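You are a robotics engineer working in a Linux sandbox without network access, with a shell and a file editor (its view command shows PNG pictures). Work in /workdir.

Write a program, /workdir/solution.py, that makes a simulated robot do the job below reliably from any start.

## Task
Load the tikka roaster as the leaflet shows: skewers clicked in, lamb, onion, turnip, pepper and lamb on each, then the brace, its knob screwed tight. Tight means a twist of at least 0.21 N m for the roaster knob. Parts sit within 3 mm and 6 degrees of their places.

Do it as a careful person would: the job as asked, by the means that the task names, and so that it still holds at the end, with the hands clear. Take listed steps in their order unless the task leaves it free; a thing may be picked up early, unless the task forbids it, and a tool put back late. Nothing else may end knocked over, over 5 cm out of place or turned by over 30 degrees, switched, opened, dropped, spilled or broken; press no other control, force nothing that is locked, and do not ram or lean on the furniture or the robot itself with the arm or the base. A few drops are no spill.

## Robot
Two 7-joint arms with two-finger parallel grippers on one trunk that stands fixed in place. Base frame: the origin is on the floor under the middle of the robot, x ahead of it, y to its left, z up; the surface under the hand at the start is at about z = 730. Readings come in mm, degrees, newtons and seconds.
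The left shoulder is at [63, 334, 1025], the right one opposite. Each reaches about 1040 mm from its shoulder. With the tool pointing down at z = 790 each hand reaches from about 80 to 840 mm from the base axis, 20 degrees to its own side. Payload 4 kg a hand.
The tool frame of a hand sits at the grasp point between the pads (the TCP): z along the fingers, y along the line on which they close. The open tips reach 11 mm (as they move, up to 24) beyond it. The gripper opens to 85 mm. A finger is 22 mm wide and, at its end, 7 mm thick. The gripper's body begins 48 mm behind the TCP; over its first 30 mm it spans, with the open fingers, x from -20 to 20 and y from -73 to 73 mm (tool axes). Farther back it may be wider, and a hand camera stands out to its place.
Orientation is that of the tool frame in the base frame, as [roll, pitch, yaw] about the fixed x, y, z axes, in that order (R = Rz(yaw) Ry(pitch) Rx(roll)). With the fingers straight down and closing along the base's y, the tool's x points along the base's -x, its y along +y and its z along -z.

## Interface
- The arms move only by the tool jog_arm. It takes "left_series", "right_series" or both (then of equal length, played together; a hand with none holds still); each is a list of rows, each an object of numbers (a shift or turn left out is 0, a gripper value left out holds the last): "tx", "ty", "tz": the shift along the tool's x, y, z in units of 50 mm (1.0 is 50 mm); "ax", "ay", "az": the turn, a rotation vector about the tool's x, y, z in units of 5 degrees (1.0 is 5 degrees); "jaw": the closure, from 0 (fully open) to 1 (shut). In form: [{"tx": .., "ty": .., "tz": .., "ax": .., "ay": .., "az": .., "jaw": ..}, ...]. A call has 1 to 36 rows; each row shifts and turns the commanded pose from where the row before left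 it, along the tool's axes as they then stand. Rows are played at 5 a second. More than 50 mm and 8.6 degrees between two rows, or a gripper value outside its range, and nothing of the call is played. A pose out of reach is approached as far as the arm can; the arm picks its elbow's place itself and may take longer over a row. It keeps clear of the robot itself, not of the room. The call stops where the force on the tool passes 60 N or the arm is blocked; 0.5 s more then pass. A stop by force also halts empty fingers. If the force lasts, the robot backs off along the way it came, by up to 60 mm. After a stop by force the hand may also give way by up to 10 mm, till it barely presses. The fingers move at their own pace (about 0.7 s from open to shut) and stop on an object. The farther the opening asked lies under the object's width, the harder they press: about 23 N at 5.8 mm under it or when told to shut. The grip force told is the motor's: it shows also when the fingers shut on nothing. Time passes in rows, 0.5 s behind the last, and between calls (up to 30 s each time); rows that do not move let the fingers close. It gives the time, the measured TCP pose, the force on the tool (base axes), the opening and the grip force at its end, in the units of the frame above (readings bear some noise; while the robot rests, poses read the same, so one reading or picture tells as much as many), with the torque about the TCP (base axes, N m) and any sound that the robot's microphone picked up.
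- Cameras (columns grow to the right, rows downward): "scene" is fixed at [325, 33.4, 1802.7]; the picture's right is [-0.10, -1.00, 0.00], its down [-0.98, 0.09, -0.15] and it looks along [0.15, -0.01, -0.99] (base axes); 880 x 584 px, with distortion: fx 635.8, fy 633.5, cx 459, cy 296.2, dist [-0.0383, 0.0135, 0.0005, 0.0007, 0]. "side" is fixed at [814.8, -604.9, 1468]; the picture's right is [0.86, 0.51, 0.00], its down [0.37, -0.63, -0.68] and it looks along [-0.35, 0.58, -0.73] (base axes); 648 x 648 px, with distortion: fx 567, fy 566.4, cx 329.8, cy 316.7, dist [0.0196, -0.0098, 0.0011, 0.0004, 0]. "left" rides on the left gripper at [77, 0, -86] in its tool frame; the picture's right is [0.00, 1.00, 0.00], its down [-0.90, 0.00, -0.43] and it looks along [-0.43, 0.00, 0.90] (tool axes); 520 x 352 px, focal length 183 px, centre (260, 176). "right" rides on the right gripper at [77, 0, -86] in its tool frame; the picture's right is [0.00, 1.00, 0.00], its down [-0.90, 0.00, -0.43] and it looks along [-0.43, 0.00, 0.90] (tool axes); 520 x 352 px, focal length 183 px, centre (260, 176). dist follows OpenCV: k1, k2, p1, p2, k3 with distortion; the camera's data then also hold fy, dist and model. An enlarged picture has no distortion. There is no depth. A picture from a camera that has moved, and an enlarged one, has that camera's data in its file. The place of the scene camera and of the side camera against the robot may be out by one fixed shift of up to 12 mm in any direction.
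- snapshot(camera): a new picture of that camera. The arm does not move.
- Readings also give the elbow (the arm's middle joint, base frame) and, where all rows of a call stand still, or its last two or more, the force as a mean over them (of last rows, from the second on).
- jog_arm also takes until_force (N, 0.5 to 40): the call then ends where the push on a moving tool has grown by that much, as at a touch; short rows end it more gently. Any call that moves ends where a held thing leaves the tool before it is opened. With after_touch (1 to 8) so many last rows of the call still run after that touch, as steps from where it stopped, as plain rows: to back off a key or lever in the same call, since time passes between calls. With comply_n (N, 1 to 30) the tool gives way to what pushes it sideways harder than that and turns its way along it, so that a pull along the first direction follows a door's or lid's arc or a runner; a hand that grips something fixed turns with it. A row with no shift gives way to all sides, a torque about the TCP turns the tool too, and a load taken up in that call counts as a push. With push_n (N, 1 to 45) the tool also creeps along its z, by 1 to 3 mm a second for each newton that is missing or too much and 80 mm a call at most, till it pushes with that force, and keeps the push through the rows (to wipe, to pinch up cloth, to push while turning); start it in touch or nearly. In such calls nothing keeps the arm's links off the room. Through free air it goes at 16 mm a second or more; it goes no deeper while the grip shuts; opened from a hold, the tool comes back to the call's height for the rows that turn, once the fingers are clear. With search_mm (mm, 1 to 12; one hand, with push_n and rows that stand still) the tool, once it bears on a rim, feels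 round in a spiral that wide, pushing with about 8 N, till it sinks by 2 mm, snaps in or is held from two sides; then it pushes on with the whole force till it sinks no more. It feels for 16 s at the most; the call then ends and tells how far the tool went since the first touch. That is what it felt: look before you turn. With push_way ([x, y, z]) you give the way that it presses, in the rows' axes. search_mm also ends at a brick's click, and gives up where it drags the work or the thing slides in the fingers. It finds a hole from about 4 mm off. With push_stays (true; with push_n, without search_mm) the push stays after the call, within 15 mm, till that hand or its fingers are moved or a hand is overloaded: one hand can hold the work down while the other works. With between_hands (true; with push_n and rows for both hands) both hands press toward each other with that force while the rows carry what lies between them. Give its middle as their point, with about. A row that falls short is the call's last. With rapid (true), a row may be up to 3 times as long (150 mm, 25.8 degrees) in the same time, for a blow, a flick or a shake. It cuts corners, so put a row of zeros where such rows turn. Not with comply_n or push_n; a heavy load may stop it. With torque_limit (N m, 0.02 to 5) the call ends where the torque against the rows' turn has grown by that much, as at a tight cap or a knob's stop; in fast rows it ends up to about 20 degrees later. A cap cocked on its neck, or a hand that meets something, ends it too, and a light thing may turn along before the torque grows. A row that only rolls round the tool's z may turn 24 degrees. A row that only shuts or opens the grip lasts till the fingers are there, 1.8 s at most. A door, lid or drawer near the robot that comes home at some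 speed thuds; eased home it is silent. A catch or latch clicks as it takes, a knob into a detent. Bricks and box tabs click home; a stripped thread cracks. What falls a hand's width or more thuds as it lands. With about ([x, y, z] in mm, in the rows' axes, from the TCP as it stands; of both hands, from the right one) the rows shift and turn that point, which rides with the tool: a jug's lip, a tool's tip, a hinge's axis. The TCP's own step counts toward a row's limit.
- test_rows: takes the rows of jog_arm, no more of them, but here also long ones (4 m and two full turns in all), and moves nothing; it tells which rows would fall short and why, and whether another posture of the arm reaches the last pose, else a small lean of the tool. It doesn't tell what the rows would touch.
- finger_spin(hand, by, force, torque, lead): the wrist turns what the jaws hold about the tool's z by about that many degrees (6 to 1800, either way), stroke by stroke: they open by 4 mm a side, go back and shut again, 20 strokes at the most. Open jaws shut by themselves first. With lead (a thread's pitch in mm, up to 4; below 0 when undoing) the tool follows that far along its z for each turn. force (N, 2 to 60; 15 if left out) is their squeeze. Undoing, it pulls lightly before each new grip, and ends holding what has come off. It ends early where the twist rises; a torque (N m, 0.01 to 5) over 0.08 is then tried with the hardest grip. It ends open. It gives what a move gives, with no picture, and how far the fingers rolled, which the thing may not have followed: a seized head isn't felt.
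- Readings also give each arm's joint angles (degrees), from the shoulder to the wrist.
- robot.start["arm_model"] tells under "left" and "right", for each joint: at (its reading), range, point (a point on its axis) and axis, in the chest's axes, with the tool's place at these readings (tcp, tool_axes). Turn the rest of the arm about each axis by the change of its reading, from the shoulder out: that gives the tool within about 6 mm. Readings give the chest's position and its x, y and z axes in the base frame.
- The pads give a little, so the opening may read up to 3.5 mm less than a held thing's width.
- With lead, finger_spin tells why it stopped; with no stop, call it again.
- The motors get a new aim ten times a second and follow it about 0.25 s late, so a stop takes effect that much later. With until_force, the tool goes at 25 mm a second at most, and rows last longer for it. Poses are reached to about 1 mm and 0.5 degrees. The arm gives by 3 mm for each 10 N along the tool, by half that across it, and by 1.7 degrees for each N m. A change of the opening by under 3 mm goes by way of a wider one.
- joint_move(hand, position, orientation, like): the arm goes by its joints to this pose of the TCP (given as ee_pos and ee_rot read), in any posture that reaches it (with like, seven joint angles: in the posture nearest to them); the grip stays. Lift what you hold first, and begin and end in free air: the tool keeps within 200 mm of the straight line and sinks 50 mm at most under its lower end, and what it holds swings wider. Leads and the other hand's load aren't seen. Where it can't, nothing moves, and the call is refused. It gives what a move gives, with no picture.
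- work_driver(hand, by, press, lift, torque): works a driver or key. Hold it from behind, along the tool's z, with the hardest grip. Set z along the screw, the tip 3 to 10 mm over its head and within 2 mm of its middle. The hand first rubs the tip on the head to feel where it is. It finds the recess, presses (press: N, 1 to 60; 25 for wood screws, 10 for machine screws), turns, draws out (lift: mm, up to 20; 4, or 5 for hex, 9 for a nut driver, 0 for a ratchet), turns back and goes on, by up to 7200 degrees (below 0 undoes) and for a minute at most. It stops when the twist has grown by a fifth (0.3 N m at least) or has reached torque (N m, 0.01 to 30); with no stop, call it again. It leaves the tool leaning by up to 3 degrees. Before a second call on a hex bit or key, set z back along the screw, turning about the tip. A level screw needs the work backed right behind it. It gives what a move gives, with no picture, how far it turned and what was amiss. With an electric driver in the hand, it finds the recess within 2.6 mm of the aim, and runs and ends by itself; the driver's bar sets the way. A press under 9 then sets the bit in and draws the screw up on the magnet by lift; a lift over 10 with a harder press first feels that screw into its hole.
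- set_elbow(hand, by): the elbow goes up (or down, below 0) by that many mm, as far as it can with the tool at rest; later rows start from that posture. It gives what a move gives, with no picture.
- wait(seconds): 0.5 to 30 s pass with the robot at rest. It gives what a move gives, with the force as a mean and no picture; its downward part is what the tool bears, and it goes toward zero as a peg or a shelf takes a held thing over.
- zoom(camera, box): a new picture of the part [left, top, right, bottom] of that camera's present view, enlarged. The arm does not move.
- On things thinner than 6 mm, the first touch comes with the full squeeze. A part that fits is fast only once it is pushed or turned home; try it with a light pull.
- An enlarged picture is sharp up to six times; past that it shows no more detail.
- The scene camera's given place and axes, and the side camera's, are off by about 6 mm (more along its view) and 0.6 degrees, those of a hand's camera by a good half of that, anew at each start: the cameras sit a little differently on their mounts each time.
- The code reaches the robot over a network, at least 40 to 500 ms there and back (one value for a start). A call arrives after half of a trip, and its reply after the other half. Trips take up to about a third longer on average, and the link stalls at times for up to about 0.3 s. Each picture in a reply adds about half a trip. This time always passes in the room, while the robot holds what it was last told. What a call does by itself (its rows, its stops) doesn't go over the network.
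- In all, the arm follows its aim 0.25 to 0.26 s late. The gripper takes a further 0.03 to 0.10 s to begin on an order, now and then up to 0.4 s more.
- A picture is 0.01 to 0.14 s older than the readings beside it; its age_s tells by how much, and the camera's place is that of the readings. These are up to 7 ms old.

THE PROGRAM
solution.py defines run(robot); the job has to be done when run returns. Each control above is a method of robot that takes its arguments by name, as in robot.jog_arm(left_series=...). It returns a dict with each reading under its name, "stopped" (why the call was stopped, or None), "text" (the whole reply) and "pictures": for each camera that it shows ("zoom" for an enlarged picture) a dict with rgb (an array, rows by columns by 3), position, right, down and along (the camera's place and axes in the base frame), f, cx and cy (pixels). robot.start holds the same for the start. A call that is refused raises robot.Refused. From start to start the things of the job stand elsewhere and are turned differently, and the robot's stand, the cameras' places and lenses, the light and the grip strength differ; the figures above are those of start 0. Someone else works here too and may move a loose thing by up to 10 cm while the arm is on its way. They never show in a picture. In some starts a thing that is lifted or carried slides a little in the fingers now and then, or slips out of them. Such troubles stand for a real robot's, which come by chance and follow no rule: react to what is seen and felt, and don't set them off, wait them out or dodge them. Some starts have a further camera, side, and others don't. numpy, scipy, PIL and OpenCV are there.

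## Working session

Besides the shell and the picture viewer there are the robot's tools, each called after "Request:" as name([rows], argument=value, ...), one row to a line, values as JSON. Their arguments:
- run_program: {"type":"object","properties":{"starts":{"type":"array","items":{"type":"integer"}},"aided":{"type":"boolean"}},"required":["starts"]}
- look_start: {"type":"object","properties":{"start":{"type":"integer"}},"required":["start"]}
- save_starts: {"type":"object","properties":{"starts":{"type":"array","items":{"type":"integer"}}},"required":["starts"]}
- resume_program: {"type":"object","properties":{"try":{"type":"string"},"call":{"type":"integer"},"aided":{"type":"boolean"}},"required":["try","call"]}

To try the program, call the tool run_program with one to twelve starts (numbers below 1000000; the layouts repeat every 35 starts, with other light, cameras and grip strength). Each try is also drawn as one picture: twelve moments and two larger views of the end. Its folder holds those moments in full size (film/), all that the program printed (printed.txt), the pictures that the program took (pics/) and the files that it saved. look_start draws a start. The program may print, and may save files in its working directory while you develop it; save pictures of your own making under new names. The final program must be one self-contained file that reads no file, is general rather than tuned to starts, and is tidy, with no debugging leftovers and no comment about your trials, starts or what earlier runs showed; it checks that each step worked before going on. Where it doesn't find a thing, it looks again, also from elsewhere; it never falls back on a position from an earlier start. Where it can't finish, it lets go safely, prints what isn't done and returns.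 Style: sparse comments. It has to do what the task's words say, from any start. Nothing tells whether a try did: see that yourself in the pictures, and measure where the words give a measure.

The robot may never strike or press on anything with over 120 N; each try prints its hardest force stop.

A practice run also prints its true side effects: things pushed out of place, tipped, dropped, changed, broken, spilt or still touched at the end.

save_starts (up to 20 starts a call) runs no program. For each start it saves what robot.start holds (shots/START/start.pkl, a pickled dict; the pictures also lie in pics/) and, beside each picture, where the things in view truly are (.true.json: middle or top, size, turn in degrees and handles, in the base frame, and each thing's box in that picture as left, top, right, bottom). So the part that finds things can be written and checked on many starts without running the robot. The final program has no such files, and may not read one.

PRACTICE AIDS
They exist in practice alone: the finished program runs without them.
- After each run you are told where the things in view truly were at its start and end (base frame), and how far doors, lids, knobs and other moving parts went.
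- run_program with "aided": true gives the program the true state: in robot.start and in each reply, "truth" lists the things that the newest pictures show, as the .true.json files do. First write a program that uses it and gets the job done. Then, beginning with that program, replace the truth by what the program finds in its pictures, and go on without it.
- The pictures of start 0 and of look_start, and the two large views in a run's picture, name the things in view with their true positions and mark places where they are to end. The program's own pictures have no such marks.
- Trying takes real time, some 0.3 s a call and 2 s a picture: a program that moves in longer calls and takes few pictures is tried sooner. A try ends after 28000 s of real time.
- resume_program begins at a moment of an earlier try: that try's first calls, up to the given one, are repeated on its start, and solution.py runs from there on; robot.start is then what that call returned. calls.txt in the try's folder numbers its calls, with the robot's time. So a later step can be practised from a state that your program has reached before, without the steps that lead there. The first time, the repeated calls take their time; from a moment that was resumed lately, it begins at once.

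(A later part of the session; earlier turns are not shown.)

```bash
cd /workdir; cat src/e_scene.py; cat src/g_plan.py
```

```text
class Roaster:
    """The dish with its post; stacks holds None for an empty socket, else the pieces on that skewer."""

    def __init__(self):
        self.pose, self.stacks, self.knob = None, [None] * 3, None
        self.braced = self.tight = False

    @property
    def at(self):
        return self.pose[:3, 3]

    def holds(self, point):
        return norm((point - self.at)[:2]) < 88

    def top(self, slot):
        return COLLAR + sum(piece.height for piece in self.stacks[slot])

    def lacking(self):
        """The kinds of the parts still to be fitted, in their order."""
        kinds = [Skewer] * self.stacks.count(None)
        kinds += [kind for layer, kind in enumerate(LAYERS) for stack in self.stacks if len(stack or []) <= layer]
        return kinds + [Brace] * (not self.braced) + [Knob] * (not self.tight)

    def add(self, part, seat):
        slot = norm(SOCKETS - seat[:3, 3], axis=1).argmin()
        if isinstance(part, Skewer):
            self.stacks[slot] = []
        elif isinstance(part, Piece):
            self.stacks[slot].append(part)
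        elif isinstance(part, Brace):
            self.braced = True
        else:
            self.knob = part

    def fittings(self, eye):
        """The outline of what shows how the roaster is turned."""
        if self.braced:
            return silhouette(placed(self.brace_seats()[0], Brace.plan), 4, eye)
        lines = []
        for slot, socket in enumerate(SOCKETS):
            if self.stacks[slot] is None:
                lines += [circle(socket + BOSS * UP, 4.4, 12, 1), circle(socket + BOSS * UP, 8.85, 16, -1)]
            else:
                lines.append(Skewer.rod(socket + (self.top(slot) + 8) * UP, socket + (COLLAR + ROD) * UP, eye))
            if self.stacks[slot] == []:
                lines.append(circle(socket + (COLLAR - 1) * UP, 10, 20))
        return np.vstack(lines)

    def outline(self, eye):
        lines = [circle(RIM * UP, 96, 72, 1), circle(RIM * UP, 92, 48, 1), circle(STUD * UP, 3, 16),
                 flanks((SHOULDER + 5) * UP, (STUD - 3) * UP, [4], 4, eye), self.fittings(eye)]
        if not self.braced:
            lines += [circle(SHOULDER * UP, 7, 20), flanks(100 * UP, (SHOULDER - 4) * UP, [7.3], 12, eye)]
        return np.vstack(lines)

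    def hulls(self):
        """What stands up from the dish, as convex bodies."""
        posts = [(np.zeros(3), 8, 12, STUD)]
        for slot, stack in enumerate(self.stacks):
            if stack is not None:
                posts += [(SOCKETS[slot], 3, COLLAR, COLLAR + ROD), (SOCKETS[slot], 11, DISH, COLLAR)]
            if stack:
                posts.append((SOCKETS[slot], 22, COLLAR, self.top(slot)))
        hulls = [np.vstack([circle(at + z * UP, radius, 8)[:, :3] for z in heights]) for at, radius, *heights in posts]
        if self.braced:
            hulls += list(apply(self.brace_seats()[0], Brace.hulls))
        return [apply(self.pose, hull) for hull in hulls]

    def body(self):
        parts = [balls(circle(z * UP, 93, 100)[:, :3], 3) for z in (8, RIM - 3)]
        parts += [column(12 * UP, (SHOULDER - 5) * UP, 7.3), column(SHOULDER * UP, (STUD - 4) * UP, 4),
                  balls(SOCKETS + 10 * UP, 10)]
        for slot, socket in enumerate(SOCKETS):
            if self.stacks[slot] is not None:
                parts.append(placed_balls(frame(socket + COLLAR * UP), Skewer.body))
            if self.stacks[slot]:
                parts += [column(edge + (COLLAR + 8) * UP, edge + (self.top(slot) - 8) * UP, 8, 8)
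                          for edge in circle(socket, 12, 8)[:, :3]]
        if self.braced:
            parts.append(placed_balls(self.brace_seats()[0], Brace.body))
        return placed_balls(self.pose, np.vstack(parts))

    def fit(self, shots, reaches, rim_only=False):
        def moved(x):
            return self.pose @ frame([x[0], x[1], 0], spin(2, x[2]))

        def model(x, shot):
            return placed(moved(x), self.outline(seen_from(moved(x), shot))[:72 if rim_only else None])

        x, quality = fit_outline(shots, model, np.zeros(3), [6, 6, 3], reaches)
        self.pose = moved(x)
        return quality

    def refit(self, shot, reaches):
        """Corrects the pose by a picture; returns False, and leaves it, unless that shows the roaster close to it."""
        before = self.pose
        if self.fit([shot], reaches) > 0.35 and norm((self.pose - before)[:3, 3]) < 5:
            return True
        self.pose = before
        return False

    def hidden_in(self, shot):
        return np.isfinite(shot.colours(placed(self.pose, self.outline(UP))[:, :3])).mean() < 0.4

    def find(self, shots):
        """Looks for the black dish anywhere on the counter."""
        points = grid(COUNTER + RIM * UP, COUNTER_REACH, 4)
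        black = colour_share("black", shots, points)
        found = peaks(mean_over(black, disc(23, 18)) - mean_over(black, disc(29, 26)), points, 0.45, 150)
        if found:
            self.pose = frame(found[0][0] - RIM * UP, np.eye(3) if self.pose is None else self.pose[:3, :3])
            self.fit(shots, [10, 6, 3], rim_only=True)
        return bool(found)

    def find_turn(self, shots, slack, margin=0.0):
        """Turns the roaster to where its fittings show, if they show there better by a margin; returns whether."""
        poses = self.pose @ frame(R=spin(2, np.arange(-60, 60, 0.5).reshape(8, 30)))
        scores = np.mean([[edge_score([shot], self.fittings(seen_from(some[15], shot)), some, slack) for some in poses]
                          for shot in shots], 0).ravel()
        better = scores.max() > scores[len(scores) // 2] + margin
        if better:
            self.pose = poses.reshape(-1, 4, 4)[scores.argmax()]
        return better

    def calibrate(self, camera, shots):
        """Fits the roaster's pose and the camera's mount together; returns whether they fit well."""
        def model(x, shot, count=None):
            camera.mount = nudged(MOUNT, x[4:])
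            self.pose = pose @ frame(x[:3], spin(2, x[3]))
            return placed(self.pose, self.outline(seen_from(self.pose, shot))[:count])

        pose = self.pose
        x = fit_outline(shots, lambda x, shot: model(x, shot, 72), np.zeros(10), [10, 10, 1, 0.1, 4, 4, 4, 0.4, 0.4, 0.4],
                        [12, 6, 3])[0]
        model(x, shots[0])
        self.find_turn(shots, 2)
        pose, x[:4] = self.pose, 0
        pose[2, 3] = TABLE
        x, quality = fit_outline(shots, model, x, [5, 5, 0.3, 3, 5, 5, 5, 1, 1, 1], [6, 4, 3, 2, 1, 0.8])
        model(x, shots[0])
        self.pose[2, 3] = TABLE
        camera.calibrated = quality > 0.5
        if not camera.calibrated:
            camera.mount = MOUNT
        return camera.calibrated

    @staticmethod
    def brace_seats():
        return frame((SHOULDER + 4) * UP, THIRDS @ spin(2, 180))

    def goal(self, part):
        """Where this part may go next."""
        if isinstance(part, Brace):
            return Goal(self, self.brace_seats(), STUD - SHOULDER, 5)
        if isinstance(part, Knob):
            return Goal(self, frame((STUD + 4) * UP, ALL_ROUND), 6, 0)
        layers = [-1 if stack is None else len(stack) for stack in self.stacks]
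        slots = np.flatnonzero(np.array(layers) == min(layers))
        if isinstance(part, Skewer):
            height, rise, slack = COLLAR, 13, 0
        else:
            height, rise = self.top(slots[0]) + part.height / 2, COLLAR + ROD - self.top(slots[0])
            slack = rise - 24
        seats = frame(SOCKETS[slots, None] + height * UP, ALL_ROUND).reshape(-1, 4, 4)
        return Goal(self, seats, rise, slack)


class Goal:
    """Seats in a base's frame. A part enters rise above its seat and may be let go slack above it."""

    def __init__(self, base, seats, rise, slack):
        self.base, self.seats, self.rise, self.slack = base, seats, rise, slack
        self.costs = np.zeros(len(seats))

    def shun(self, seat):
        self.costs += 2 * (norm(self.seats - seat, axis=(1, 2)) < 0.8)


class Scene:
    def __init__(self, wall):
        self.roaster, self.wall = Roaster(), wall
        self.parts, self.misses = [], []
        self.leaflet = self.stand = self.puck = self.bare = None

    def furniture(self):
        """The leaflet's wedge: its face and its two sides."""
        if self.leaflet is None:
            return np.zeros((0, 4))
        edges = np.linspace(LEAFLET[:2], LEAFLET[:1:-1], 26)
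        face = balls(np.linspace(edges[:, 0], edges[:, 1], 36), 5)
        sides = [column(top * [1, 1, 0], top, 5, 14) for top in edges[::2].reshape(-1, 3)]
        return placed_balls(self.leaflet, np.vstack([face, *sides]) * [1, 0.985, 1, 1] + [3, 0, -2, 0])

    def obstacles(self, skip=None):
        found = [self.furniture(), self.roaster.body()]
        found += [placed_balls(part.pose, part.body) for part in self.parts if part is not skip]
        if self.stand is not None:
            found.append(placed_balls(self.stand, balls(grid(-8 * UP, (18, 72), 9), 8)))
        pucks = [part.pose for part in self.parts if isinstance(part, Brace) and part is not skip]
        found += [placed_balls(pose, PUCK) for pose in (pucks if self.puck is None else [self.puck])]
        return np.vstack(found)

    def wall_gap(self, points):
        return (self.wall[:3, 3] - points) @ self.wall[:3, 1]

    def mask(self, shot, loaded=True):
        """Blanks out the leaflet's drawings and, if asked, what is loaded on the roaster."""
        shot.hide([apply(self.leaflet, LEAFLET), *(self.roaster.hulls() if loaded else [])])

    def find_roaster(self, shots):
        """Looks for the roaster afresh; returns whether it was found."""
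        roaster, before = self.roaster, self.roaster.pose
        for shot in shots:
            self.mask(shot, loaded=False)
        if roaster.find(shots):
            roaster.find_turn(shots, 2)
            if roaster.fit(shots, [4, 2.5, 1.5]) > 0.35:
                return True
        roaster.pose = before
        return False

    def missed(self, part):
        """The grips that went wrong on such a part in this place."""
        return [grip for other, grip in self.misses if type(other) is type(part) and other.beside(part)]

    def doubt(self, part):
        return part.doubt + 0.25 * len(self.missed(part))

    def search(self, kind, shots, centre=COUNTER, reach=COUNTER_REACH):
        centre = np.r_[centre[:2], TABLE]
        for shot in shots:
            self.mask(shot, loaded=kind is not Brace)
        found = kind.search(self, shots, centre, reach)
        sure = [part for part in found if not self.missed(part)]
        if kind in FALLEN and len(sure) < self.roaster.lacking().count(kind):
            for shot, part in product(shots, sure):
                shot.hide(apply(part.pose, part.hulls))
            fallen = FALLEN[kind].search(self, shots, centre, reach)
            found = fallen + [part for part in found if not any(part.beside(other) for other in fallen)]
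        return [part for part in found if self.wall_gap(part.middle) > 8]

    def resting_places(self, part):
        """Where a part can be put down: its stand, or bare places within easy reach; upright, on its side or as it lay."""
        if part.origin is not None:
            return [Goal(Part(part.origin), frame(R=part.turns), 30, 0)]
        (points, bare), obstacles = self.bare, self.obstacles(part)
        nearest = cKDTree(obstacles[:, :2]).query(points[..., :2])[0]
        score = np.minimum(nearest, 110) - 0.15 * norm(points[..., :2] - [450, 30], axis=-1)
        score -= 400 * (1 - spread_over(bare, disc(10)))
        ways = [(np.eye(3), 100 * isinstance(part, Skewer)), (part.lay, 4)]
        if isinstance(part, (Piece, Knob)):
            ways += [(spin(0, 90) @ turn, 2) for turn in part.turns if turn[2, 2] > 0]
        seats = frame(R=np.concatenate([ALL_ROUND @ turn for turn, _ in ways])) @ frame(-part.focus)
        seats = shifted(seats, -np.outer(apply(seats, part.hulls.reshape(-1, 3))[..., 2].min(-1), UP))
        goals = []
        for spot, value in peaks(score, points, score.max() - 45, 110)[:3]:
            goals.append(Goal(Part(frame(spot)), seats, 20, 0))
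            goals[-1].costs += np.repeat([cost for _, cost in ways], len(ALL_ROUND)) + (score.max() - value) / 30
            goals[-1].costs += crowding(gaps(shifted(seats, spot), part.box[None], obstacles) - 10)
        return goals


SAFE, HOVER = TABLE + 185, TABLE + 220
FAR = 25.0


def gaps(poses, boxes, obstacles):
    """The least distance, up to FAR, between boxes set at each of the poses and the balls."""
    flat = poses.reshape(-1, 4, 4).astype(np.float32)
    least = np.full(len(flat), FAR)
    low, high = boxes[:, 0].min(0) - FAR - 12, boxes[:, 1].max(0) + FAR + 12
    for first in range(0, len(flat), 200):
        some = flat[first:first + 200]
        local = (obstacles[:, :3].astype(np.float32) - some[:, None, :3, 3]) @ some[:, :3, :3]
        i, j = np.nonzero(((local > low) & (local < high)).all(-1))
        beyond = np.abs(local[i, j, None] - boxes.mean(1)) - np.ptp(boxes, axis=1) / 2
        distance = norm(np.maximum(beyond, 0), axis=-1) + np.minimum(beyond.max(-1), 0)
        np.minimum.at(least, first + i, distance.min(1) - obstacles[j, 3])
    return least.reshape(poses.shape[:-2])


def crowding(gap):
    return (over(6, gap) / 3) ** 2 + over(FAR, gap) / 80


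def extremities(opening, part=None, held=None):
    """Corners of the hand and of its load, in the tool frame."""
    hand = box_corners(hand_boxes(opening)).reshape(-1, 3)
    if part is None:
        return hand
    load = apply(held, part.hulls.reshape(-1, 3))
    return np.concatenate([np.broadcast_to(hand, load.shape[:-2] + hand.shape), load], -2)


def raised(tools, corners, way=UP, level=HOVER):
    """The tool poses, moved along a way until all corners are above a level."""
    short = level - apply(tools, corners)[..., 2].min(-1)
    return shifted(tools, (over(short, 0) / way[..., 2])[..., None] * way)


def between(a, b, count):
    """Poses from a to b, which are turned alike."""
    return a + np.linspace(0, 1, count).reshape((-1,) + (1,) * a.ndim) * (b - a)


def viewpoint(target, R, ahead, height, aside=0.0):
    """Tool poses at a height from which the camera sees a target so many degrees ahead of straight down."""
    camera = R @ MOUNT[:3, 3]
    forward = unit(np.cross(UP, R[..., 1]))
    drop = (height + camera[..., 2] - target[..., 2])[..., None]
    eye = target + drop * (UP - np.tan(np.radians(ahead))[..., None] * forward) + aside * R[..., 1]
    return frame(eye - camera, R)


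class Planner:
    """Rates ways to move; a cost under 1 is easy, over 10 is hardly possible."""

    def __init__(self, scene, arms):
        self.scene, self.arms = scene, arms

    def other(self, arm):
        return self.arms[self.arms[0] is arm]

    def other_arm_gap(self, arm, wrist, tools):
        hand = np.linspace(tools[..., :3, 3], wrist, 3)
        return norm(hand[..., None, :] - self.other(arm).stance, axis=-1).min((0, -1))

    def posture_cost(self, arm, postures):
        elbow, wrist, tools = arm.kinematics.forward(postures)
        elbow_gap = self.scene.wall_gap(elbow)
        terms = [over(140, elbow_gap) / 40 + over(100, elbow_gap) / 8, over(90, self.scene.wall_gap(wrist)) / 15,
                 over(170, elbow[..., 1] * arm.side) / 80, over(220, wrist[..., 0]) / 50,
                 over(225, self.other_arm_gap(arm, wrist, tools)) / 12, postures[..., 5] < 0]
        return arm.kinematics.strain(postures) + sum(term ** 2 for term in terms)

    def ease(self, arm, path):
        """Postures at the first of a path's poses (its first axis), and their costs along all of it."""
        postures = arm.kinematics.postures(path)
        cost = self.posture_cost(arm, postures).max(0) + (over(np.ptp(postures, axis=0).max(-1), 70) / 30) ** 2
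        return postures[0], cost + np.abs(postures[0] - arm.joints).max(-1) / 400

    def clearance(self, tools, opening, obstacles):
        boxes = hand_boxes(opening)
        corners = apply(tools, box_corners(boxes).reshape(-1, 3))
        flat = np.minimum(self.scene.wall_gap(corners).min(-1) + 2, corners[..., 80:, 2].min(-1) - BOARD)
        return np.minimum(gaps(tools, boxes, obstacles), flat)

    def route_cost(self, arm, start, end):
        """The cost of going straight by the joints between postures."""
        on_way = np.linspace(*np.broadcast_arrays(start, end), 13)
        elbow, wrist, tools = arm.kinematics.forward(on_way)
        corners = apply(tools, extremities(arm.opening, arm.load, arm.load and arm.load.held))
        at = tools[..., :3, 3]
        terms = [over(SAFE, corners[..., 2].min(-1)) / 8, over(np.minimum(at[0], at[-1])[..., 2] - at[..., 2], 35) / 8,
                 over(norm(at - between(at[0], at[-1], 13), axis=-1), 130) / 30]
        for room in (self.scene.wall_gap(corners).min(-1), self.scene.wall_gap(elbow) - 80,
                     self.scene.wall_gap(wrist) - 55, self.other_arm_gap(arm, wrist, tools) - 190, at[..., 0] - 175,
                     gaps(tools, hand_boxes(arm.opening), self.scene.furniture()[::3])):
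            terms.append(over(np.minimum(np.minimum(room[0], room[-1]), FAR), room) / 6)
        return sum(term ** 2 for term in terms).max(0) + np.abs(end - start).max(-1) / 400

    def stations(self, arm):
        """Easy postures in the open to pass through, with their costs."""
        at = grid(np.array([490, 150 * arm.side, HOVER + 150]), (70, 70), 140)
        poses = frame(at[:, :, None, None], down(np.arange(0, 360, 45)[:, None], np.array([0, 25])))
        postures = arm.kinematics.postures(poses)[..., ::2, :].reshape(-1, 7)
        cost = self.posture_cost(arm, postures)
        fair = np.flatnonzero(cost <= max(2, np.percentile(cost, 3)))
        fair = fair[::len(fair) // 120 + 1]
        return postures[fair], cost[fair] + 0.3

    def route(self, arm, path, roundabout=False):
        """Postures that lead to the start of a path, by way of one or two in the open if need be."""
        ends, end_cost = self.ease(arm, path)
        fair = np.argsort(end_cost)[:5]
        ends, end_cost = ends[fair], end_cost[fair]
        direct = end_cost + self.route_cost(arm, arm.joints, ends) + 100 * roundabout
        routes = [(direct.min(), [ends[direct.argmin()]])]
        if direct.min() > end_cost[0] + 1:
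            stops, cost = self.stations(arm)
            there = cost + self.route_cost(arm, arm.joints, stops)
            onward = cost[:, None] + end_cost + self.route_cost(arm, stops[:, None], ends)
            end, onward = ends[onward.argmin(1)], onward.min(1)
            i = (there + onward - cost).argmin()
            routes.append((there[i] + onward[i] - cost[i], [stops[i], end[i]]))
            first, last = np.argsort(there)[:10], np.argsort(onward)[:10]
            total = there[first, None] + self.route_cost(arm, stops[first, None], stops[last]) + onward[last]
            i, j = np.unravel_index(total.argmin(), total.shape)
            routes.append((total[i, j], [stops[first[i]], stops[last[j]], end[last[j]]]))
        return min(routes, key=lambda route: route[0])[1]

    def grips(self, part, handle, skew, extra):
        """Ways to take a part: the opening, the paths (hover, near, grip), the part in the hand, and the costs."""
        poses = part.pose @ frame(R=part.turns)
        R = poses[:, None, :3, :3] @ skew @ down(0, np.array(list(part.tilts), float))
        turn, tilt, floor = np.nonzero(((R[..., 2, 2] < -0.45) & (np.abs(R[..., 2, 1]) < 0.62))[..., None]
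                                       & np.ones(len(part.floors), bool))
        if not len(turn):
            return
        poses, R, floors = poses[turn], R[turn, tilt], np.array(part.floors)[floor] + part.clearance
        handle = apply(poses, handle[None])[:, 0]
        across = np.clip(-12 * R[:, 2, 0], -part.off_centre, part.off_centre)
        span = part.span(frame(R=skew.T))
        obstacles = self.scene.obstacles(part)
        for margin, cost in part.margins.items():
            opening = span + margin
            lowest = -11 * np.abs(R[:, 2, 0]) - across * R[:, 2, 0] - (opening / 2 + 6) * np.abs(R[:, 2, 1])
            depth = np.maximum(fingertip(span) + (floors - handle[:, 2] - lowest) / -R[:, 2, 2], 8)
            grip = frame(handle - across[:, None] * R[..., 0] - depth[:, None] * R[..., 2], R)
            held = inverse(grip) @ poses
            near = shifted(grip, 48 * unit(UP - R[:, 2, 1:2] * R[..., 1]))
            cost = cost + np.array(list(part.tilts.values()))[tilt] + extra
            cost += (over(depth, 21) / 2.5) ** 2 + (part.vagueness > 5) * over(depth, 12) / 3 + (R[:, 2, 1] / 0.35) ** 2
            cost += crowding(self.clearance(between(near, grip, 4), opening, obstacles).min(0))
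            cost += np.minimum((over(1, gaps(grip, hand_boxes(opening), part.bumps)) / 2.5) ** 2, 4)
            for missed in self.scene.missed(part):
                cost += 3 * (R[..., 1] @ missed[:3, 1]) ** 4 * np.maximum(R[..., 2] @ missed[:3, 2], 0) ** 4
            fair = np.flatnonzero(cost < 20)
            for way in (np.broadcast_to(UP, (len(fair), 3)), -R[fair, :, 2]) if len(fair) else ():
                hover = raised(near[fair], extremities(opening, part, held[fair]), way)
                rising = between(hover, near[fair], 9)
                gap = np.minimum(self.clearance(rising, opening + 10, obstacles),
                                 gaps(rising @ held[fair], part.box[None], obstacles)).min(0)
                yield opening, np.array([hover, near[fair], grip[fair]]), held[fair], cost[fair] + crowding(gap) / 2

    def options(self, part, hold, keen):
        for opening, paths, held, cost in self.grips(part, *hold):
            for arm in self.arms:
                turn = norm(paths[0, :, :3, :3] - arm.tool[:3, :3], axis=(1, 2))
                total = cost + self.ease(arm, paths)[1].min(-1) + keen * (2 if arm.resting else np.minimum(2 * turn, 1))
                for i in np.flatnonzero(total < 25):
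                    yield Plan(total[i], arm=arm, opening=opening, path=paths[:, i], held=held[i], handle=hold[0])

    def picking(self, part, goal, keen=0.2):
        """The best arm and grip for a part; relay tells that it has to be put down on the way.
        keen is what it costs to turn a hand, or to call on one that rests."""
        best, known = Plan(np.inf), {}
        for hold in part.holds:
            if best.cost < hold[2] + 1:
                continue
            for plan in sorted(self.options(part, hold, keen), key=lambda plan: plan.cost):
                if plan.cost >= best.cost:
                    break
                way = plan.arm, *plan.held[:3, 2].round(2), *plan.handle
                if way not in known:
                    known[way] = self.placing(plan.arm, part, plan.held, goal).cost
                plan.relay = known[way] > 5
                plan.cost += min(known[way], 5)
                best = min(best, plan, key=lambda plan: plan.cost)
        return best

    def placing(self, arm, part, held, goal):
        """The best seat for a part held like this, the way there (look, over, above, low), and the height to let go."""
        seated = goal.base.pose @ goal.seats @ inverse(held)
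        R, span = seated[:, :3, :3], part.span(held)
        corners = extremities(span, part, held)
        tilt = np.degrees(np.arctan2(R[:, 2, 0], -R[:, 2, 2]))
        ahead = np.clip(np.clip(tilt - 12, -5, 32), tilt - 55, tilt + 10)
        look = raised(viewpoint(goal.base.at + RIM * UP, R, ahead, HOVER), corners)
        above = shifted(seated, (goal.rise + part.leeway) * UP)
        way = np.array([look, raised(above, corners, level=SAFE + 5), above, shifted(seated, goal.slack / 2 * UP)])
        cost = goal.costs + self.ease(arm, way)[1].min(-1) + (R[:, 2, 1] / 0.35) ** 2
        cost -= norm(seated[:, :2, 3] - arm.kinematics.shoulder[:2], axis=-1) / 1000 - 0.7
        fair = np.argsort(cost)[:24]
        obstacles = self.scene.obstacles(part)
        cost = cost[fair] + crowding(self.clearance(between(way[0, fair], way[1, fair], 3), span, obstacles).min(0) - 8)
        heights = np.linspace(goal.rise + 12, 0, int(goal.rise / 8) + 3)
        lowered = shifted(seated[fair, None], heights[:, None] * UP)
        gap = np.minimum.accumulate(self.clearance(lowered, span + 9, obstacles), 1)
        total = cost[:, None] + crowding(gap) + (heights / 90) ** 2 + 100 * (heights > goal.slack)
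        i, j = np.unravel_index(total.argmin(), total.shape)
        path = np.array([*way[:3, fair[i]], lowered[i, j]])
        return Plan(total[i, j], seat=goal.seats[fair[i]], height=heights[j], path=path)

    def view_cost(self, arm, poses):
        room = self.clearance(poses, arm.opening, self.scene.furniture())
        return self.ease(arm, poses[None])[1].min(-1) + crowding(room - 15)

    def best_view(self, arm, poses, cost=0.0):
        return poses[(cost + self.view_cost(arm, poses)).argmin()]

    def watching(self, arm, holder):
        """Where a hand's camera sees the other hand's load from beside, about along the line on which it is gripped."""
        R = down(np.arange(0, 360, 15)[:, None, None], np.array([-45, -30, -15, 0, 30, 45, 60])[:, None])
        sight = R @ MOUNT[:3, :3] @ unit(np.array([[x, y, 1] for x in (-0.7, 0, 0.7) for y in (-0.4, -0.1)]))[..., None]
        poses = frame(holder.load.middle - 320 * sight[..., 0] - R @ MOUNT[:3, 3], R).reshape(-1, 4, 4)
        lowest = apply(poses, extremities(arm.opening))[..., 2].min(-1)
        cost = 3 * (1 - np.abs(sight.reshape(-1, 3) @ holder.tool[:3, 1])) + (over(SAFE + 10, lowest) / 5) ** 2
        cost += self.view_cost(arm, poses)
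        return Plan(cost.min(), path=poses[cost.argmin()][None])


class Plan:
    def __init__(self, cost, **details):
        self.cost = cost
        self.__dict__.update(details)
```

```bash
cd /workdir; cat src/f_arm.py; cat dev/off.py | head -80; cat dev/s34.py
```

```text
AXES = ("tx", "ty", "tz", "ax", "ay", "az")
OPEN = 85.2


def turn_between(a, b):
    return Rotation.from_matrix(a[:3, :3].T @ b[:3, :3]).as_rotvec(degrees=True)


class Arm:
    def __init__(self, robot, readings, name):
        self.robot, self.readings, self.name = robot, readings, name
        self.side = 1 if name == "left" else -1
        self.kinematics = Kinematics(self.side, readings["chest position"])
        self.camera = Camera()
        self.rest = frame([350, 320 if name == "left" else -380, TABLE + 280], down(0, 0))
        self.load, self.way_out, self.heard = None, [], ""

    def call(self, control, **arguments):
        reply = getattr(self.robot, control)(**arguments)
        self.readings.update(reply)
        self.heard += " ".join(line for line in reply["text"].splitlines() if line.startswith("heard"))
        return reply

    def reading(self, name):
        return np.array(self.readings[f"{self.name}_{name}"], float)

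    @property
    def tool(self):
        return frame(self.reading("ee_pos"), Rotation.from_euler("xyz", self.reading("ee_rot"), degrees=True).as_matrix())

    @property
    def joints(self):
        return self.reading("joint angles")

    @property
    def opening(self):
        return float(self.reading("grip_width"))

    @property
    def squeeze(self):
        return float(self.reading("finger_force"))

    @property
    def holding(self):
        return self.squeeze > 1.8 and self.opening > 2

    @property
    def resting(self):
        return norm(self.tool - self.rest) < 15

    @property
    def stance(self):
        """Points of hand and forearm while the other arm moves: at rest, unless this one holds something."""
        if not self.load:
            return apply(self.rest, np.array([[0, 0, 0], [0, 0, -150], [0, 0, -310], [-150, 0, -370]]))
        elbow, wrist, tool = self.kinematics.forward(self.joints)
        return np.vstack([np.linspace(tool[:3, 3], wrist, 3), (wrist + elbow) / 2])

    def play(self, rows, **options):
        """Plays rows; returns whether they ran to their end."""
        for first in range(0, len(rows), 36):
            stopped = self.call("jog_arm", **{self.name + "_series": rows[first:first + 36]}, **options)["stopped"]
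            self.check_load()
            if stopped:
                return False
        return True

    def check_load(self):
        if self.load:
            self.load.pose = self.tool @ self.load.held
            if not self.holding:
                raise Setback(f"the {self.load.kind} left the fingers")

    def jog(self, *legs, opening=None, **options):
        """Moves in straight lines; each leg is a pose and the millimetres to a row. What could roll off goes slowly."""
        rows, at, most = [], self.tool, 20 if self.load and self.load.firm else 45
        for target, step in legs:
            shift, turn = (target[:3, 3] - at[:3, 3]) @ at[:3, :3], turn_between(at, target)
            count = int(max(norm(shift) / min(step, most), norm(turn) / 7)) + 1
            for i in range(count):
                along = shift @ rotation(turn * i / count)
                rows.append(dict(zip(AXES, (np.r_[along / 50, turn / 5] / count).tolist())))
            at = target
        if opening is not None:
            rows[0]["jaw"] = 1 - opening / OPEN
        return self.play(rows + [{}], **options)

    def distance_to(self, target):
        return norm((self.tool - target)[:3, 3])

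    def move(self, *legs, opening=None):
        target = legs[-1][0]
        arrived = self.jog(*legs, opening=opening)
        if arrived and self.distance_to(target) > 6:
            arrived = self.jog((target, 12))
        if not arrived or self.distance_to(target) > 12:
            raise Setback(f"the {self.name} hand didn't get where it was sent")

    def align(self, target):
        for _ in range(3):
            if self.distance_to(target) > 0.6 or norm(turn_between(self.tool, target)) > 0.6:
                self.move((target, 8))

    def swing(self, target, posture):
        angles = Rotation.from_matrix(target[:3, :3]).as_euler("xyz", degrees=True)
        reply = self.call("joint_move", hand=self.name, position=target[:3, 3].tolist(),
                          orientation=angles.tolist(), like=posture.tolist())
        self.check_load()
        if reply["stopped"] or self.distance_to(target) > 12:
            raise Setback(f"the {self.name} arm was stopped on its way")
        self.play([{}])

    def glide(self, posture):
        """Follows the way that the joints would take to a posture close by, at a jog's pace."""
        way = np.linspace(self.joints, posture, int(np.abs(posture - self.joints).max() / 10) + 2)[1:]
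        self.jog(*[(tool, 45) for tool in self.kinematics.forward(way)[2]])

    def set_opening(self, *widths):
        self.play([{"jaw": 1 - float(np.clip(width / OPEN, 0, 1))} for width in widths] + [{}])

    def grasp(self, part):
        """Shuts on a part; food is squeezed only as hard as it bears."""
        held, before = inverse(self.tool) @ part.pose, self.opening
        span = part.span(held)
        least = min(span, part.width)
        if part.firm:
            self.set_opening(0)
        else:
            asked = span - part.pinch
            self.set_opening(span + 3, asked)
            for _ in range(4):
                if 8 < self.squeeze < 21 or asked < least - 7:
                    break
                asked += -3.1 if self.squeeze < 2.5 else (self.squeeze - 14) / 5.5
                self.set_opening(asked)
        if self.squeeze < 5 or not least - 4 < self.opening < span + 5:
            self.set_opening(before)
            raise Setback(f"the fingers missed the {part.kind}")
        held[1, 3] -= apply(held, part.handle[None])[0, 1]
        self.load, part.gripped, part.held = part, held, held

    def release(self, margin):
        opening, self.load = max(self.opening, self.load.width, 11) + margin, None
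        self.set_opening(opening)

    def look(self, point=None, radius=None, box=None):
        """A picture of the hand's camera: all of it, a box, or what lies within a radius of a point."""
        if point is not None:
            q = apply(inverse(self.tool @ self.camera.mount), point[None])[0]
            half = np.clip(radius * FOCAL * norm(q) / q[2] ** 2, 29.5, PICTURE[1] / 2) * PICTURE / PICTURE[1]
            middle = np.clip(q[:2] / q[2] * FOCAL + PICTURE / 2, half, PICTURE - half)
            box = np.r_[middle - half, middle + half].round().astype(int).tolist()
        if box is None:
            picture = self.call("snapshot", camera=self.name)["pictures"][self.name]
        else:
            picture = self.call("zoom", camera=self.name, box=box)["pictures"]["zoom"]
        return Shot(picture, self.camera, self.tool, self.opening)

    def look_past_load(self, *where):
        shot = self.look(*where)
        if self.load:
            shot.hide(apply(self.load.pose, self.load.hulls))
        return shot
import sys,os,glob,pickle,json,time,warnings
sys.path.insert(0,'/workdir/dev')
from util import montage,gam,data
import numpy as np
np.set_printoptions(suppress=True,precision=2,linewidth=170)
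for f in sorted(glob.glob('/workdir/src/[a-w]_*.py')): exec(compile(open(f).read(),f,'exec'))
warnings.simplefilter('ignore')
RUNS=sorted(glob.glob('/workdir/runs/01[34]_*'))
def shots(d,cal=True):
    S,L=data(d); cams={h:Camera() for h in ('left','right')}; out=[]
    if cal and os.path.exists(d+'/mount.pkl'):
        for h,m in pickle.load(open(d+'/mount.pkl','rb')).items(): cams[h].mount=m; cams[h].calibrated=True
    for h in cams:
        G=grid(np.array([380,100,730.]),(110,330),8); cams[h].white=np.nanmedian(np.vstack([Shot(c,cams[h],c['T'],c['w']).colours(G).reshape(-1,3) for c in S if c['hand']==h and c['tag']=='survey']),0).astype(np.float32)
    for c in S:
        if c['hand']=='scene': continue
        s=Shot(c,cams[c['hand']],c['T'],c['w']); s.tag=c['tag']; s.hand=c['hand']; s.thing=c.get('thing'); s.truth=c['truth']; out.append(s)
    return out,cams,[c['truth'] for c in S if c['hand']=='scene']
def draw(s,P=None,k=1,col=(255,0,0),im=None,mask=False):
    if im is None:
        im=gam(s.rgb).copy()
        if mask: im[np.isnan(s.log[...,0])]+=np.uint8([0,40,0])
        im=cv2.resize(im,None,fx=k,fy=k,interpolation=cv2.INTER_AREA if k<1 else cv2.INTER_CUBIC)
    if P is not None:
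        for u in s.project(np.asarray(P)[...,:3].reshape(-1,3)):
            if np.isfinite(u).all() and abs(u).max()<5000: cv2.circle(im,tuple(np.int32((u*k-.5)*16)),12,col,-1,cv2.LINE_AA,4)
    return im
class Run:
    def __init__(s,d):
        s.d=d=d if '/' in d else '/workdir/runs/'+d.replace('_','_start'); s.SH,s.EV,s.CALLS=pickle.load(open(d+'/dev.pkl','rb'))
        s.files=sorted([f for f in glob.glob(d+'/pics/*.png') if '/000_' not in f],key=lambda f:int(os.path.basename(f).split('_')[0])); s.name=d.split('start')[1]
    def shot(s,i,hide=True):
        x=s.SH[i]; c=Camera(); c.mount=x['mount']; c.calibrated=x['cal']; c.white=x['white']
        o=Shot(dict(rgb=cv2.imread(s.files[i])[...,::-1].copy(),f=x['f'],cx=x['c'][0],cy=x['c'][1]),c,x['tool'],x['opening']); o.truth=x['truth']; o.opening=x['opening']; o.n=x['n']; o.hand=x['hand']
        if hide and x['hid']: o.hide(x['hid'])
        return o
def runs(p): return [Run(d) for d in sorted(glob.glob('/workdir/runs/%s_*'%p),key=lambda d:int(d.split('start')[1]))]
KINDS={k.__name__:k for k in (Skewer,Brace,Knob,*FOODS,FallenSkewer,FallenBrace)}
def near(truth,kind,at): return min([t for t in truth if kind.lower() in t['name']],key=lambda t:norm(t['centre']-at))
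def rebuild(e):
    d=e['scene']; sc=Scene(None); sc.__dict__.update(d); r=Roaster(); r.__dict__.update(d['roaster'])
    r.stacks=[None if x is None else [globals()[k.capitalize()](np.eye(4)) for k in x] for x in r.stacks]; sc.roaster=r; sc.parts=[]; sc.misses=[]
    for k,v in d['parts']:
        p=KINDS[k](v['pose']); p.__dict__.update({a:b for a,b in v.items() if a in('doubt','floors','bumps')}); sc.parts.append(p)
    rd=dict(e['readings']); arms=[Arm(None,rd,n) for n in('right','left')]
    return sc,arms,Planner(sc,arms),sc.parts[e['part']]
def ptxt(T): return '%s h%.0f t%.0f'%(T[:3,3].round(),bearing(T[:3,0]),np.degrees(np.arctan2(T[2,0],-T[2,2])))

def scene_of(e):
    sc=Scene(e.get('wall',frame([0,490,730]))); sc.leaflet=e['leaflet']; sc.roaster.pose=e['roaster']
    sc.roaster.stacks=[None if x is None else [globals()[k.capitalize()](np.eye(4)) for k in x] for x in e['stacks']]; return sc
from off import *
import sys
ims=[]
for a in sys.argv[1:]:
    n,pics=a.split(':'); r=Run(n)
    for i in map(int,pics.split(',')):
        s=r.shot(i); im=draw(s,None,1)
        for e in r.EV:
            if e['name'] in('locate','follow') and e['shots'][-1]==i:
                p=KINDS[e['kind']](e['after']); draw(s,placed(p.pose,p.outline(seen_from(p.pose,s)))[::2],1,im=im)
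        cv2.putText(im,'%s %d'%(n,i),(2,14),0,.5,(255,255,0)); ims.append(im)
montage(ims,3,'/workdir/v/a.png')
```

```bash
cd /workdir; grep -n -i "knob" runs/027_start41/log.txt | cut -c1-200 | head -60
```

```text
19:  81.8   48   locate knob True [735.6 230.3 739.4] d [ 1.6 -1.7 -4.6] lean 0 [0.78, 0.22]  pic 11
202: 695.5  402   locate knob True [736.  230.1 740. ] d [ 0.   0.1 -4. ] lean 0 [0.65, 0.35]  pic 116
242: 826.5  489   locate knob True [735.8 230.3 739.5] d [ 1.8 -1.7 -4.5] lean 0 [0.76, 0.24]  pic 144
251: 864.0  513   locate knob True [735.9 230.6 739.4] d [-0.1 -1.4 -4.6] lean 0 [0.74, 0.26]  pic 156
394:1302.3  786 CHOOSE Knob [735.9 230.6 739.4] doubt 0.26 lean 0 left 1
395:1302.3  786   picking knob cost 0.58 l [735.4 230.6 756.4] h0 t12 open 49 held [-3.1  0.  16.7] skew 0  2.5s
397:1309.5  792   locate knob True [736.1 230.5 739.8] d [ 0.3 -0.   0.4] lean 0 [0.71, 0.29]  pic 225
398:1309.5  792   picking knob cost 0.53 l [735.8 230.5 756.4] h-0 t12 open 49 held [-3.1 -0.  16.3] skew 0  1.6s
399:1315.4  795   locate knob True [736.2 230.6 739.3] d [ 0.1  0.1 -0.4] lean 0 [0.77, 0.23]  pic 226
400:1315.4  795   picking knob cost 0.59 l [735.8 230.6 756.4] h-0 t12 open 49 held [-3.1 -0.  16.8] skew 0  4.3s
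402:1325.4  799   grasp knob w 31.5 F 20.7 force [-0.4 -0.3  0. ]
404:1336.5  803 FORCED DROP knob [417.  201.2 959.5]
406:1337.8  804 >>> Trying again: the knob left the fingers.
410:1344.3  811   confirm knob False [0.48, 0.5] pic 229
411:1344.3  811 LOOK knob [417.1 201.  959.5]
418:1373.0  826   locate knob True [340.4 101.8 740.1] d [ 1.3 -1.2 -3.9] lean 0 [0.55, 0.45]  pic 233
419:1373.0  826   found Knob[340 102 740]0.4 pic 230 15s
420:1373.0  826 CHOOSE Knob [340.4 101.8 740.1] doubt 0.45 lean 0 left 1
421:1373.0  826   picking knob cost 1.17 l [340.7 101.9 756.4] h-165 t12 open 49 held [-3.1 -0.  16. ] skew 0  1.4s
423:1385.9  832   locate knob False [340.2 101.5 740.3] d [-0.2 -0.4  0.2] lean 0 [0.6, 0.4]  pic 236
424:1385.9  832 >>> Trying again: the knob isn't where it was seen.
425:1385.9  832 LOOK knob [340.4 101.8 740.1]
429:1409.2  843   locate knob False [340.5 102.  740. ] d [-5.5  2.2 -4. ] lean 3 [0.69, 0.31]  pic 240
430:1409.2  843   locate knob False [173.6 176.4 746.4] d [-2.4  4.5  2.4] lean 90 [0.14, 0.86]  pic 240
431:1409.2  843   locate knob False [172.4 107.1 746. ] d [-3.6  3.3  2. ] lean 90 [0.17, 0.83]  pic 240
432:1409.2  843   locate knob False [560.1 106.6 752.7] d [ 6.1 -6.7  4.7] lean 129 [0.44, 0.56]  pic 239
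433:1409.2  843   locate knob False [499.2  35.2 749.2] d [ 7.2 -2.2  1.2] lean 164 [0.31, 0.69]  pic 240
434:1409.2  843   locate knob False [509.5  22.7 750.3] d [-10.5   5.3   2.3] lean 90 [0.31, 0.69]  pic 239
442:1449.0  867   locate knob True [342.  101.4 741.6] d [ 2.   1.4 -2.4] lean 35 [0.76, 0.24]  pic 249
444:1449.0  867 CHOOSE Knob [342.  101.4 741.6] doubt 0.49 lean 35 left 1
445:1449.0  867   picking knob cost 2.05 r [338.1 100.3 760.8] h140 t-8 open 49 held [ 0.5 -0.  19.6] skew 0  1.2s
448:1465.2  875   locate knob False [342.4 100.6 743.4] d [ 0.4 -0.8  1.8] lean 36 [0.76, 0.24]  pic 255
449:1465.2  875 >>> Trying again: the knob isn't where it was seen.
450:1465.2  875 LOOK knob [342.  101.4 741.6]
455:1493.0  888   locate knob False [340.4 102.2 740.2] d [-7.6  0.8 -3.8] lean 4 [0.68, 0.32]  pic 259
456:1493.0  888   locate knob False [172.6 170.4 746.3] d [-3.4  7.   2.3] lean 90 [0.24, 0.76]  pic 259
457:1493.0  888   locate knob False [172.8 118.9 746.3] d [-3.2 -4.5  2.3] lean 90 [0.2, 0.8]  pic 259
458:1493.0  888   locate knob False [562.1 106.6 752.5] d [ 8.1 -5.8  4.5] lean 107 [0.27, 0.73]  pic 258
459:1493.0  888   locate knob False [503.1  29.1 753.1] d [ 10.1 -11.2   5.1] lean 126 [0.41, 0.59]  pic 259
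460:1493.0  888   locate knob False [509.3  23.6 751.1] d [-10.7   5.2   3.1] lean 90 [0.38, 0.62]  pic 258
469:1531.0  912   locate knob True [342.5 101.3 742. ] d [ 2.5  1.3 -2. ] lean 37 [0.71, 0.29]  pic 268
471:1531.0  912 CHOOSE Knob [342.5 101.3 742. ] doubt 0.79 lean 37 left 1
472:1531.0  912   picking knob cost 4.55 r [342.9  96.  762.4] h149 t30 open 49 held [-7.2  0.  19.7] skew 0  1.6s
475:1549.3  920   locate knob False [343.3 101.1 748. ] d [ 0.8 -0.2  6. ] lean 144 [0.62, 0.38]  pic 274
476:1549.3  920 >>> Trying again: the knob isn't where it was seen.
482:1576.9  941 LOOK knob [342.5 101.3 742. ]
486:1597.2  952   locate knob False [340.4 101.9 739.7] d [-5.6  2.6 -4.3] lean 2 [0.73, 0.27]  pic 290
487:1597.2  952   locate knob False [173.1 170.6 746.6] d [-2.9  7.3  2.6] lean 90 [0.17, 0.83]  pic 290
488:1597.2  952   locate knob False [179.9 205.6 744.7] d [5.9 2.3 0.7] lean 90 [0.21, 0.79]  pic 290
489:1597.2  952   locate knob False [559.3 105.7 753. ] d [ 3.3 -7.6  5. ] lean 132 [0.32, 0.68]  pic 289
490:1597.2  952   locate knob False [503.4  28.9 753.1] d [-3.5  7.5  5.1] lean 126 [0.39, 0.61]  pic 290
491:1597.2  952   locate knob False [501.2  36.2 749. ] d [ 11.2 -10.2   1. ] lean 165 [0.35, 0.65]  pic 290
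499:1634.1  975   locate knob True [341.6 101.4 741.9] d [ 1.6  1.4 -2.1] lean 37 [0.82, 0.18]  pic 299
501:1634.1  975 CHOOSE Knob [341.6 101.4 741.9] doubt 0.93 lean 37 left 1
502:1634.1  975   picking knob cost 5.64 r [338.1 102.2 758.4] h154 t-25 open 49 held [ 3.9  0.  16.4] skew 0  1.0s
505:1651.1  983   locate knob False [341.5 100.4 743.5] d [-0.1 -0.9  1.5] lean 34 [0.81, 0.19]  pic 305
506:1651.1  983 >>> Trying again: the knob isn't where it was seen.
507:1651.1  983 LOOK knob [341.6 101.4 741.9]
512:1678.9  996   locate knob False [340.5 102.  739.7] d [-5.5  2.6 -4.3] lean 3 [0.67, 0.33]  pic 309
513:1678.9  996   locate knob False [172.9 165.2 746.3] d [-3.1  1.8  2.3] lean 90 [0.17, 0.83]  pic 309
```

```bash
cd /workdir/dev; export OMP_NUM_THREADS=1 OPENBLAS_NUM_THREADS=1; python s34.py 027_41:233,235,236,240,254,255
```

```text
(no output)
```

View /workdir/v/a.png

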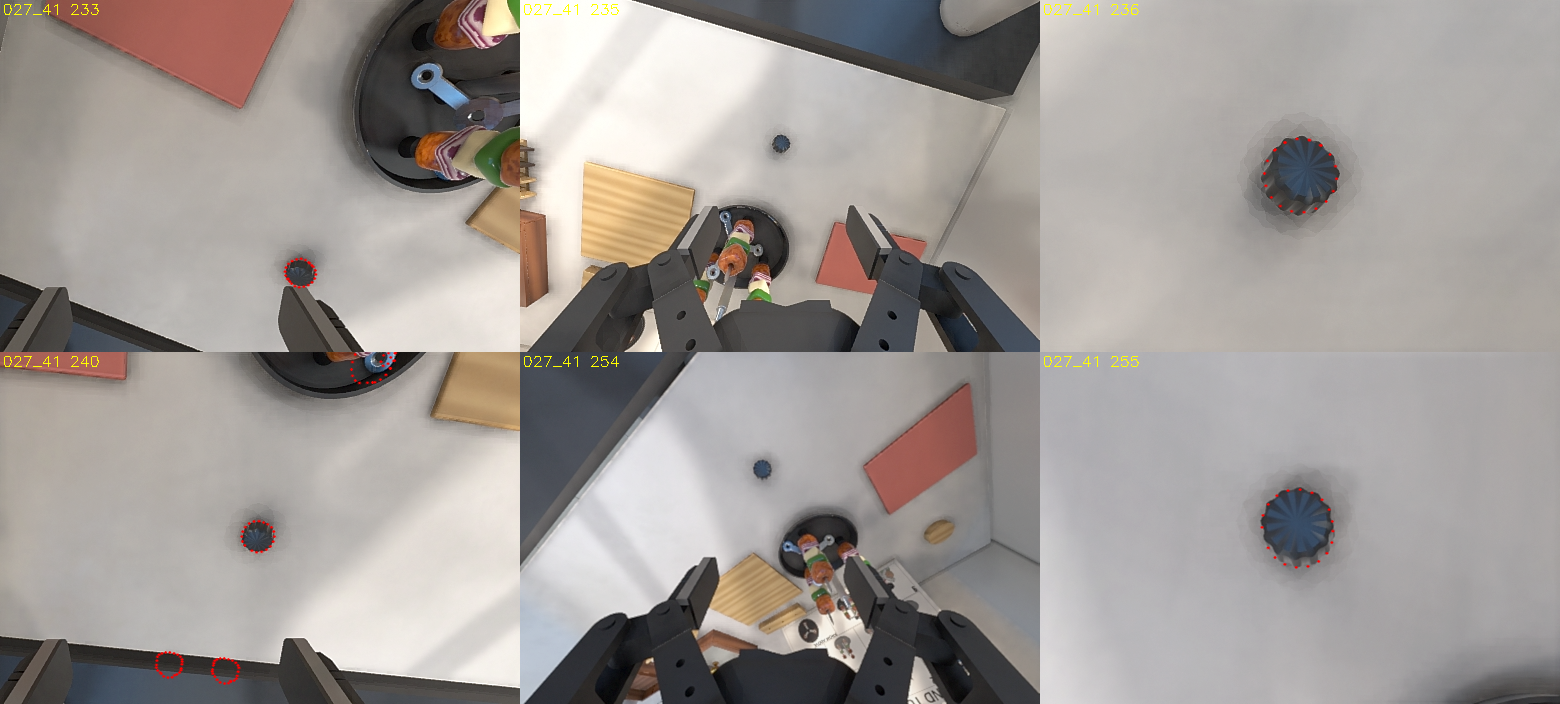

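```bash
cd /workdir; cat src/c_things.py | sed -n 1,50p; cat dev/k5.py | head -40
```

```text
COUNTER, COUNTER_REACH = np.array([590.0, 110.0, TABLE]), (380, 520)
THIRDS = spin(2, np.array([0, 120, 240]))
ALL_ROUND = spin(2, np.arange(0, 360, 15))
SOCKETS = THIRDS @ np.array([56.0, 0, 0])
DISH, RIM, BOSS, COLLAR, SHOULDER, STUD, ROD = 4.5, 22.0, 19.2, 32.6, 152.0, 170.0, 133.5
LEAFLET = np.array([[0, 210, 0], [0, -210, 0], [0, -210, 297], [0, 210, 297]]) @ spin(1, 30).T
STAND = np.array([[25, 78, 0], [-25, 78, 0], [-25, -78, 0], [25, -78, 0]], float)


def coloured(name, log):
    red, yellow, green, light = hues(log)
    return {"lamb": lambda: (red > 0.33) & (yellow > -0.15) & (np.abs(yellow - 0.8 * red + 0.38) > 0.085),
            "onion": lambda: (green < -0.1) & (yellow < np.minimum(0.16 - 0.45 * red, 0.04)) & (light > -1.1),
            "turnip": lambda: (green > 0.075) & (np.abs(red) < 0.115) & (light > -0.95),
            "pepper": lambda: red < -0.25,
            "wood": lambda: (np.abs(red - 0.2) < 0.1) & (green > 0.05) & (yellow > 0.22),
            "board": lambda: coloured("wood", log) | (red > 0.4) & (np.abs(yellow - 0.8 * red + 0.38) < 0.085),
            "black": lambda: (light < -0.65) & (np.abs(red) < 0.2) & (np.abs(yellow) < 0.2),
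            "bare": lambda: (np.abs(green) < 0.075) & (np.abs(red) < 0.12) & (light > -1.05)}[name]()


def views_of(shots, points, steepest=10.0):
    """The colours of the points in each picture, but for those seen at too flat an angle."""
    views = np.array([shot.colours(points) for shot in shots])
    for view, shot in zip(views, shots):
        ray = shot.eye - points
        view[norm(ray[..., :2], axis=-1) > steepest * ray[..., 2]] = np.nan
    return views


def showing(shots, point, steepest=1.3):
    return [shot for shot in shots if np.isfinite(views_of([shot], point[None], steepest)).all()]


def colour_share(name, shots, points, steepest=10.0):
    """For each point, the share of the pictures that show this colour there; NaN where none shows it."""
    views = views_of(shots, points, steepest)
    seen = np.isfinite(views[..., 0]).sum(0)
    return coloured(name, views).sum(0) / np.where(seen, seen, np.nan)


def balls(points, radius):
    points = np.reshape(points, (-1, 3))
    return np.c_[points, np.full(len(points), radius)]


def column(foot, top, radius, spacing=5):
    return balls(np.linspace(foot, top, int(norm(top - foot) / spacing) + 2), radius)
from off import *
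r=Run('021_28')
hard=[e for e in r.EV if e['name']=='hard']; print([(i,e['scene']['parts'][e['part']][0]) for i,e in enumerate(hard)])
ag=[e for e in r.EV if e['name']=='again']
for e in ag:
    if e['kind']!='Knob': continue
    sc=scene_of(e); sc.roaster.braced=True
    t=time.time(); F=sc.search(Knob,[r.shot(i,hide=False) for i in e['shots']],e['point'],230)
    print(e['shots'],e['point'],['%s l%.0f d%.2f'%(p.at.round(1),lean(p.pose),p.doubt) for p in F],'%.1f'%(time.time()-t))
```

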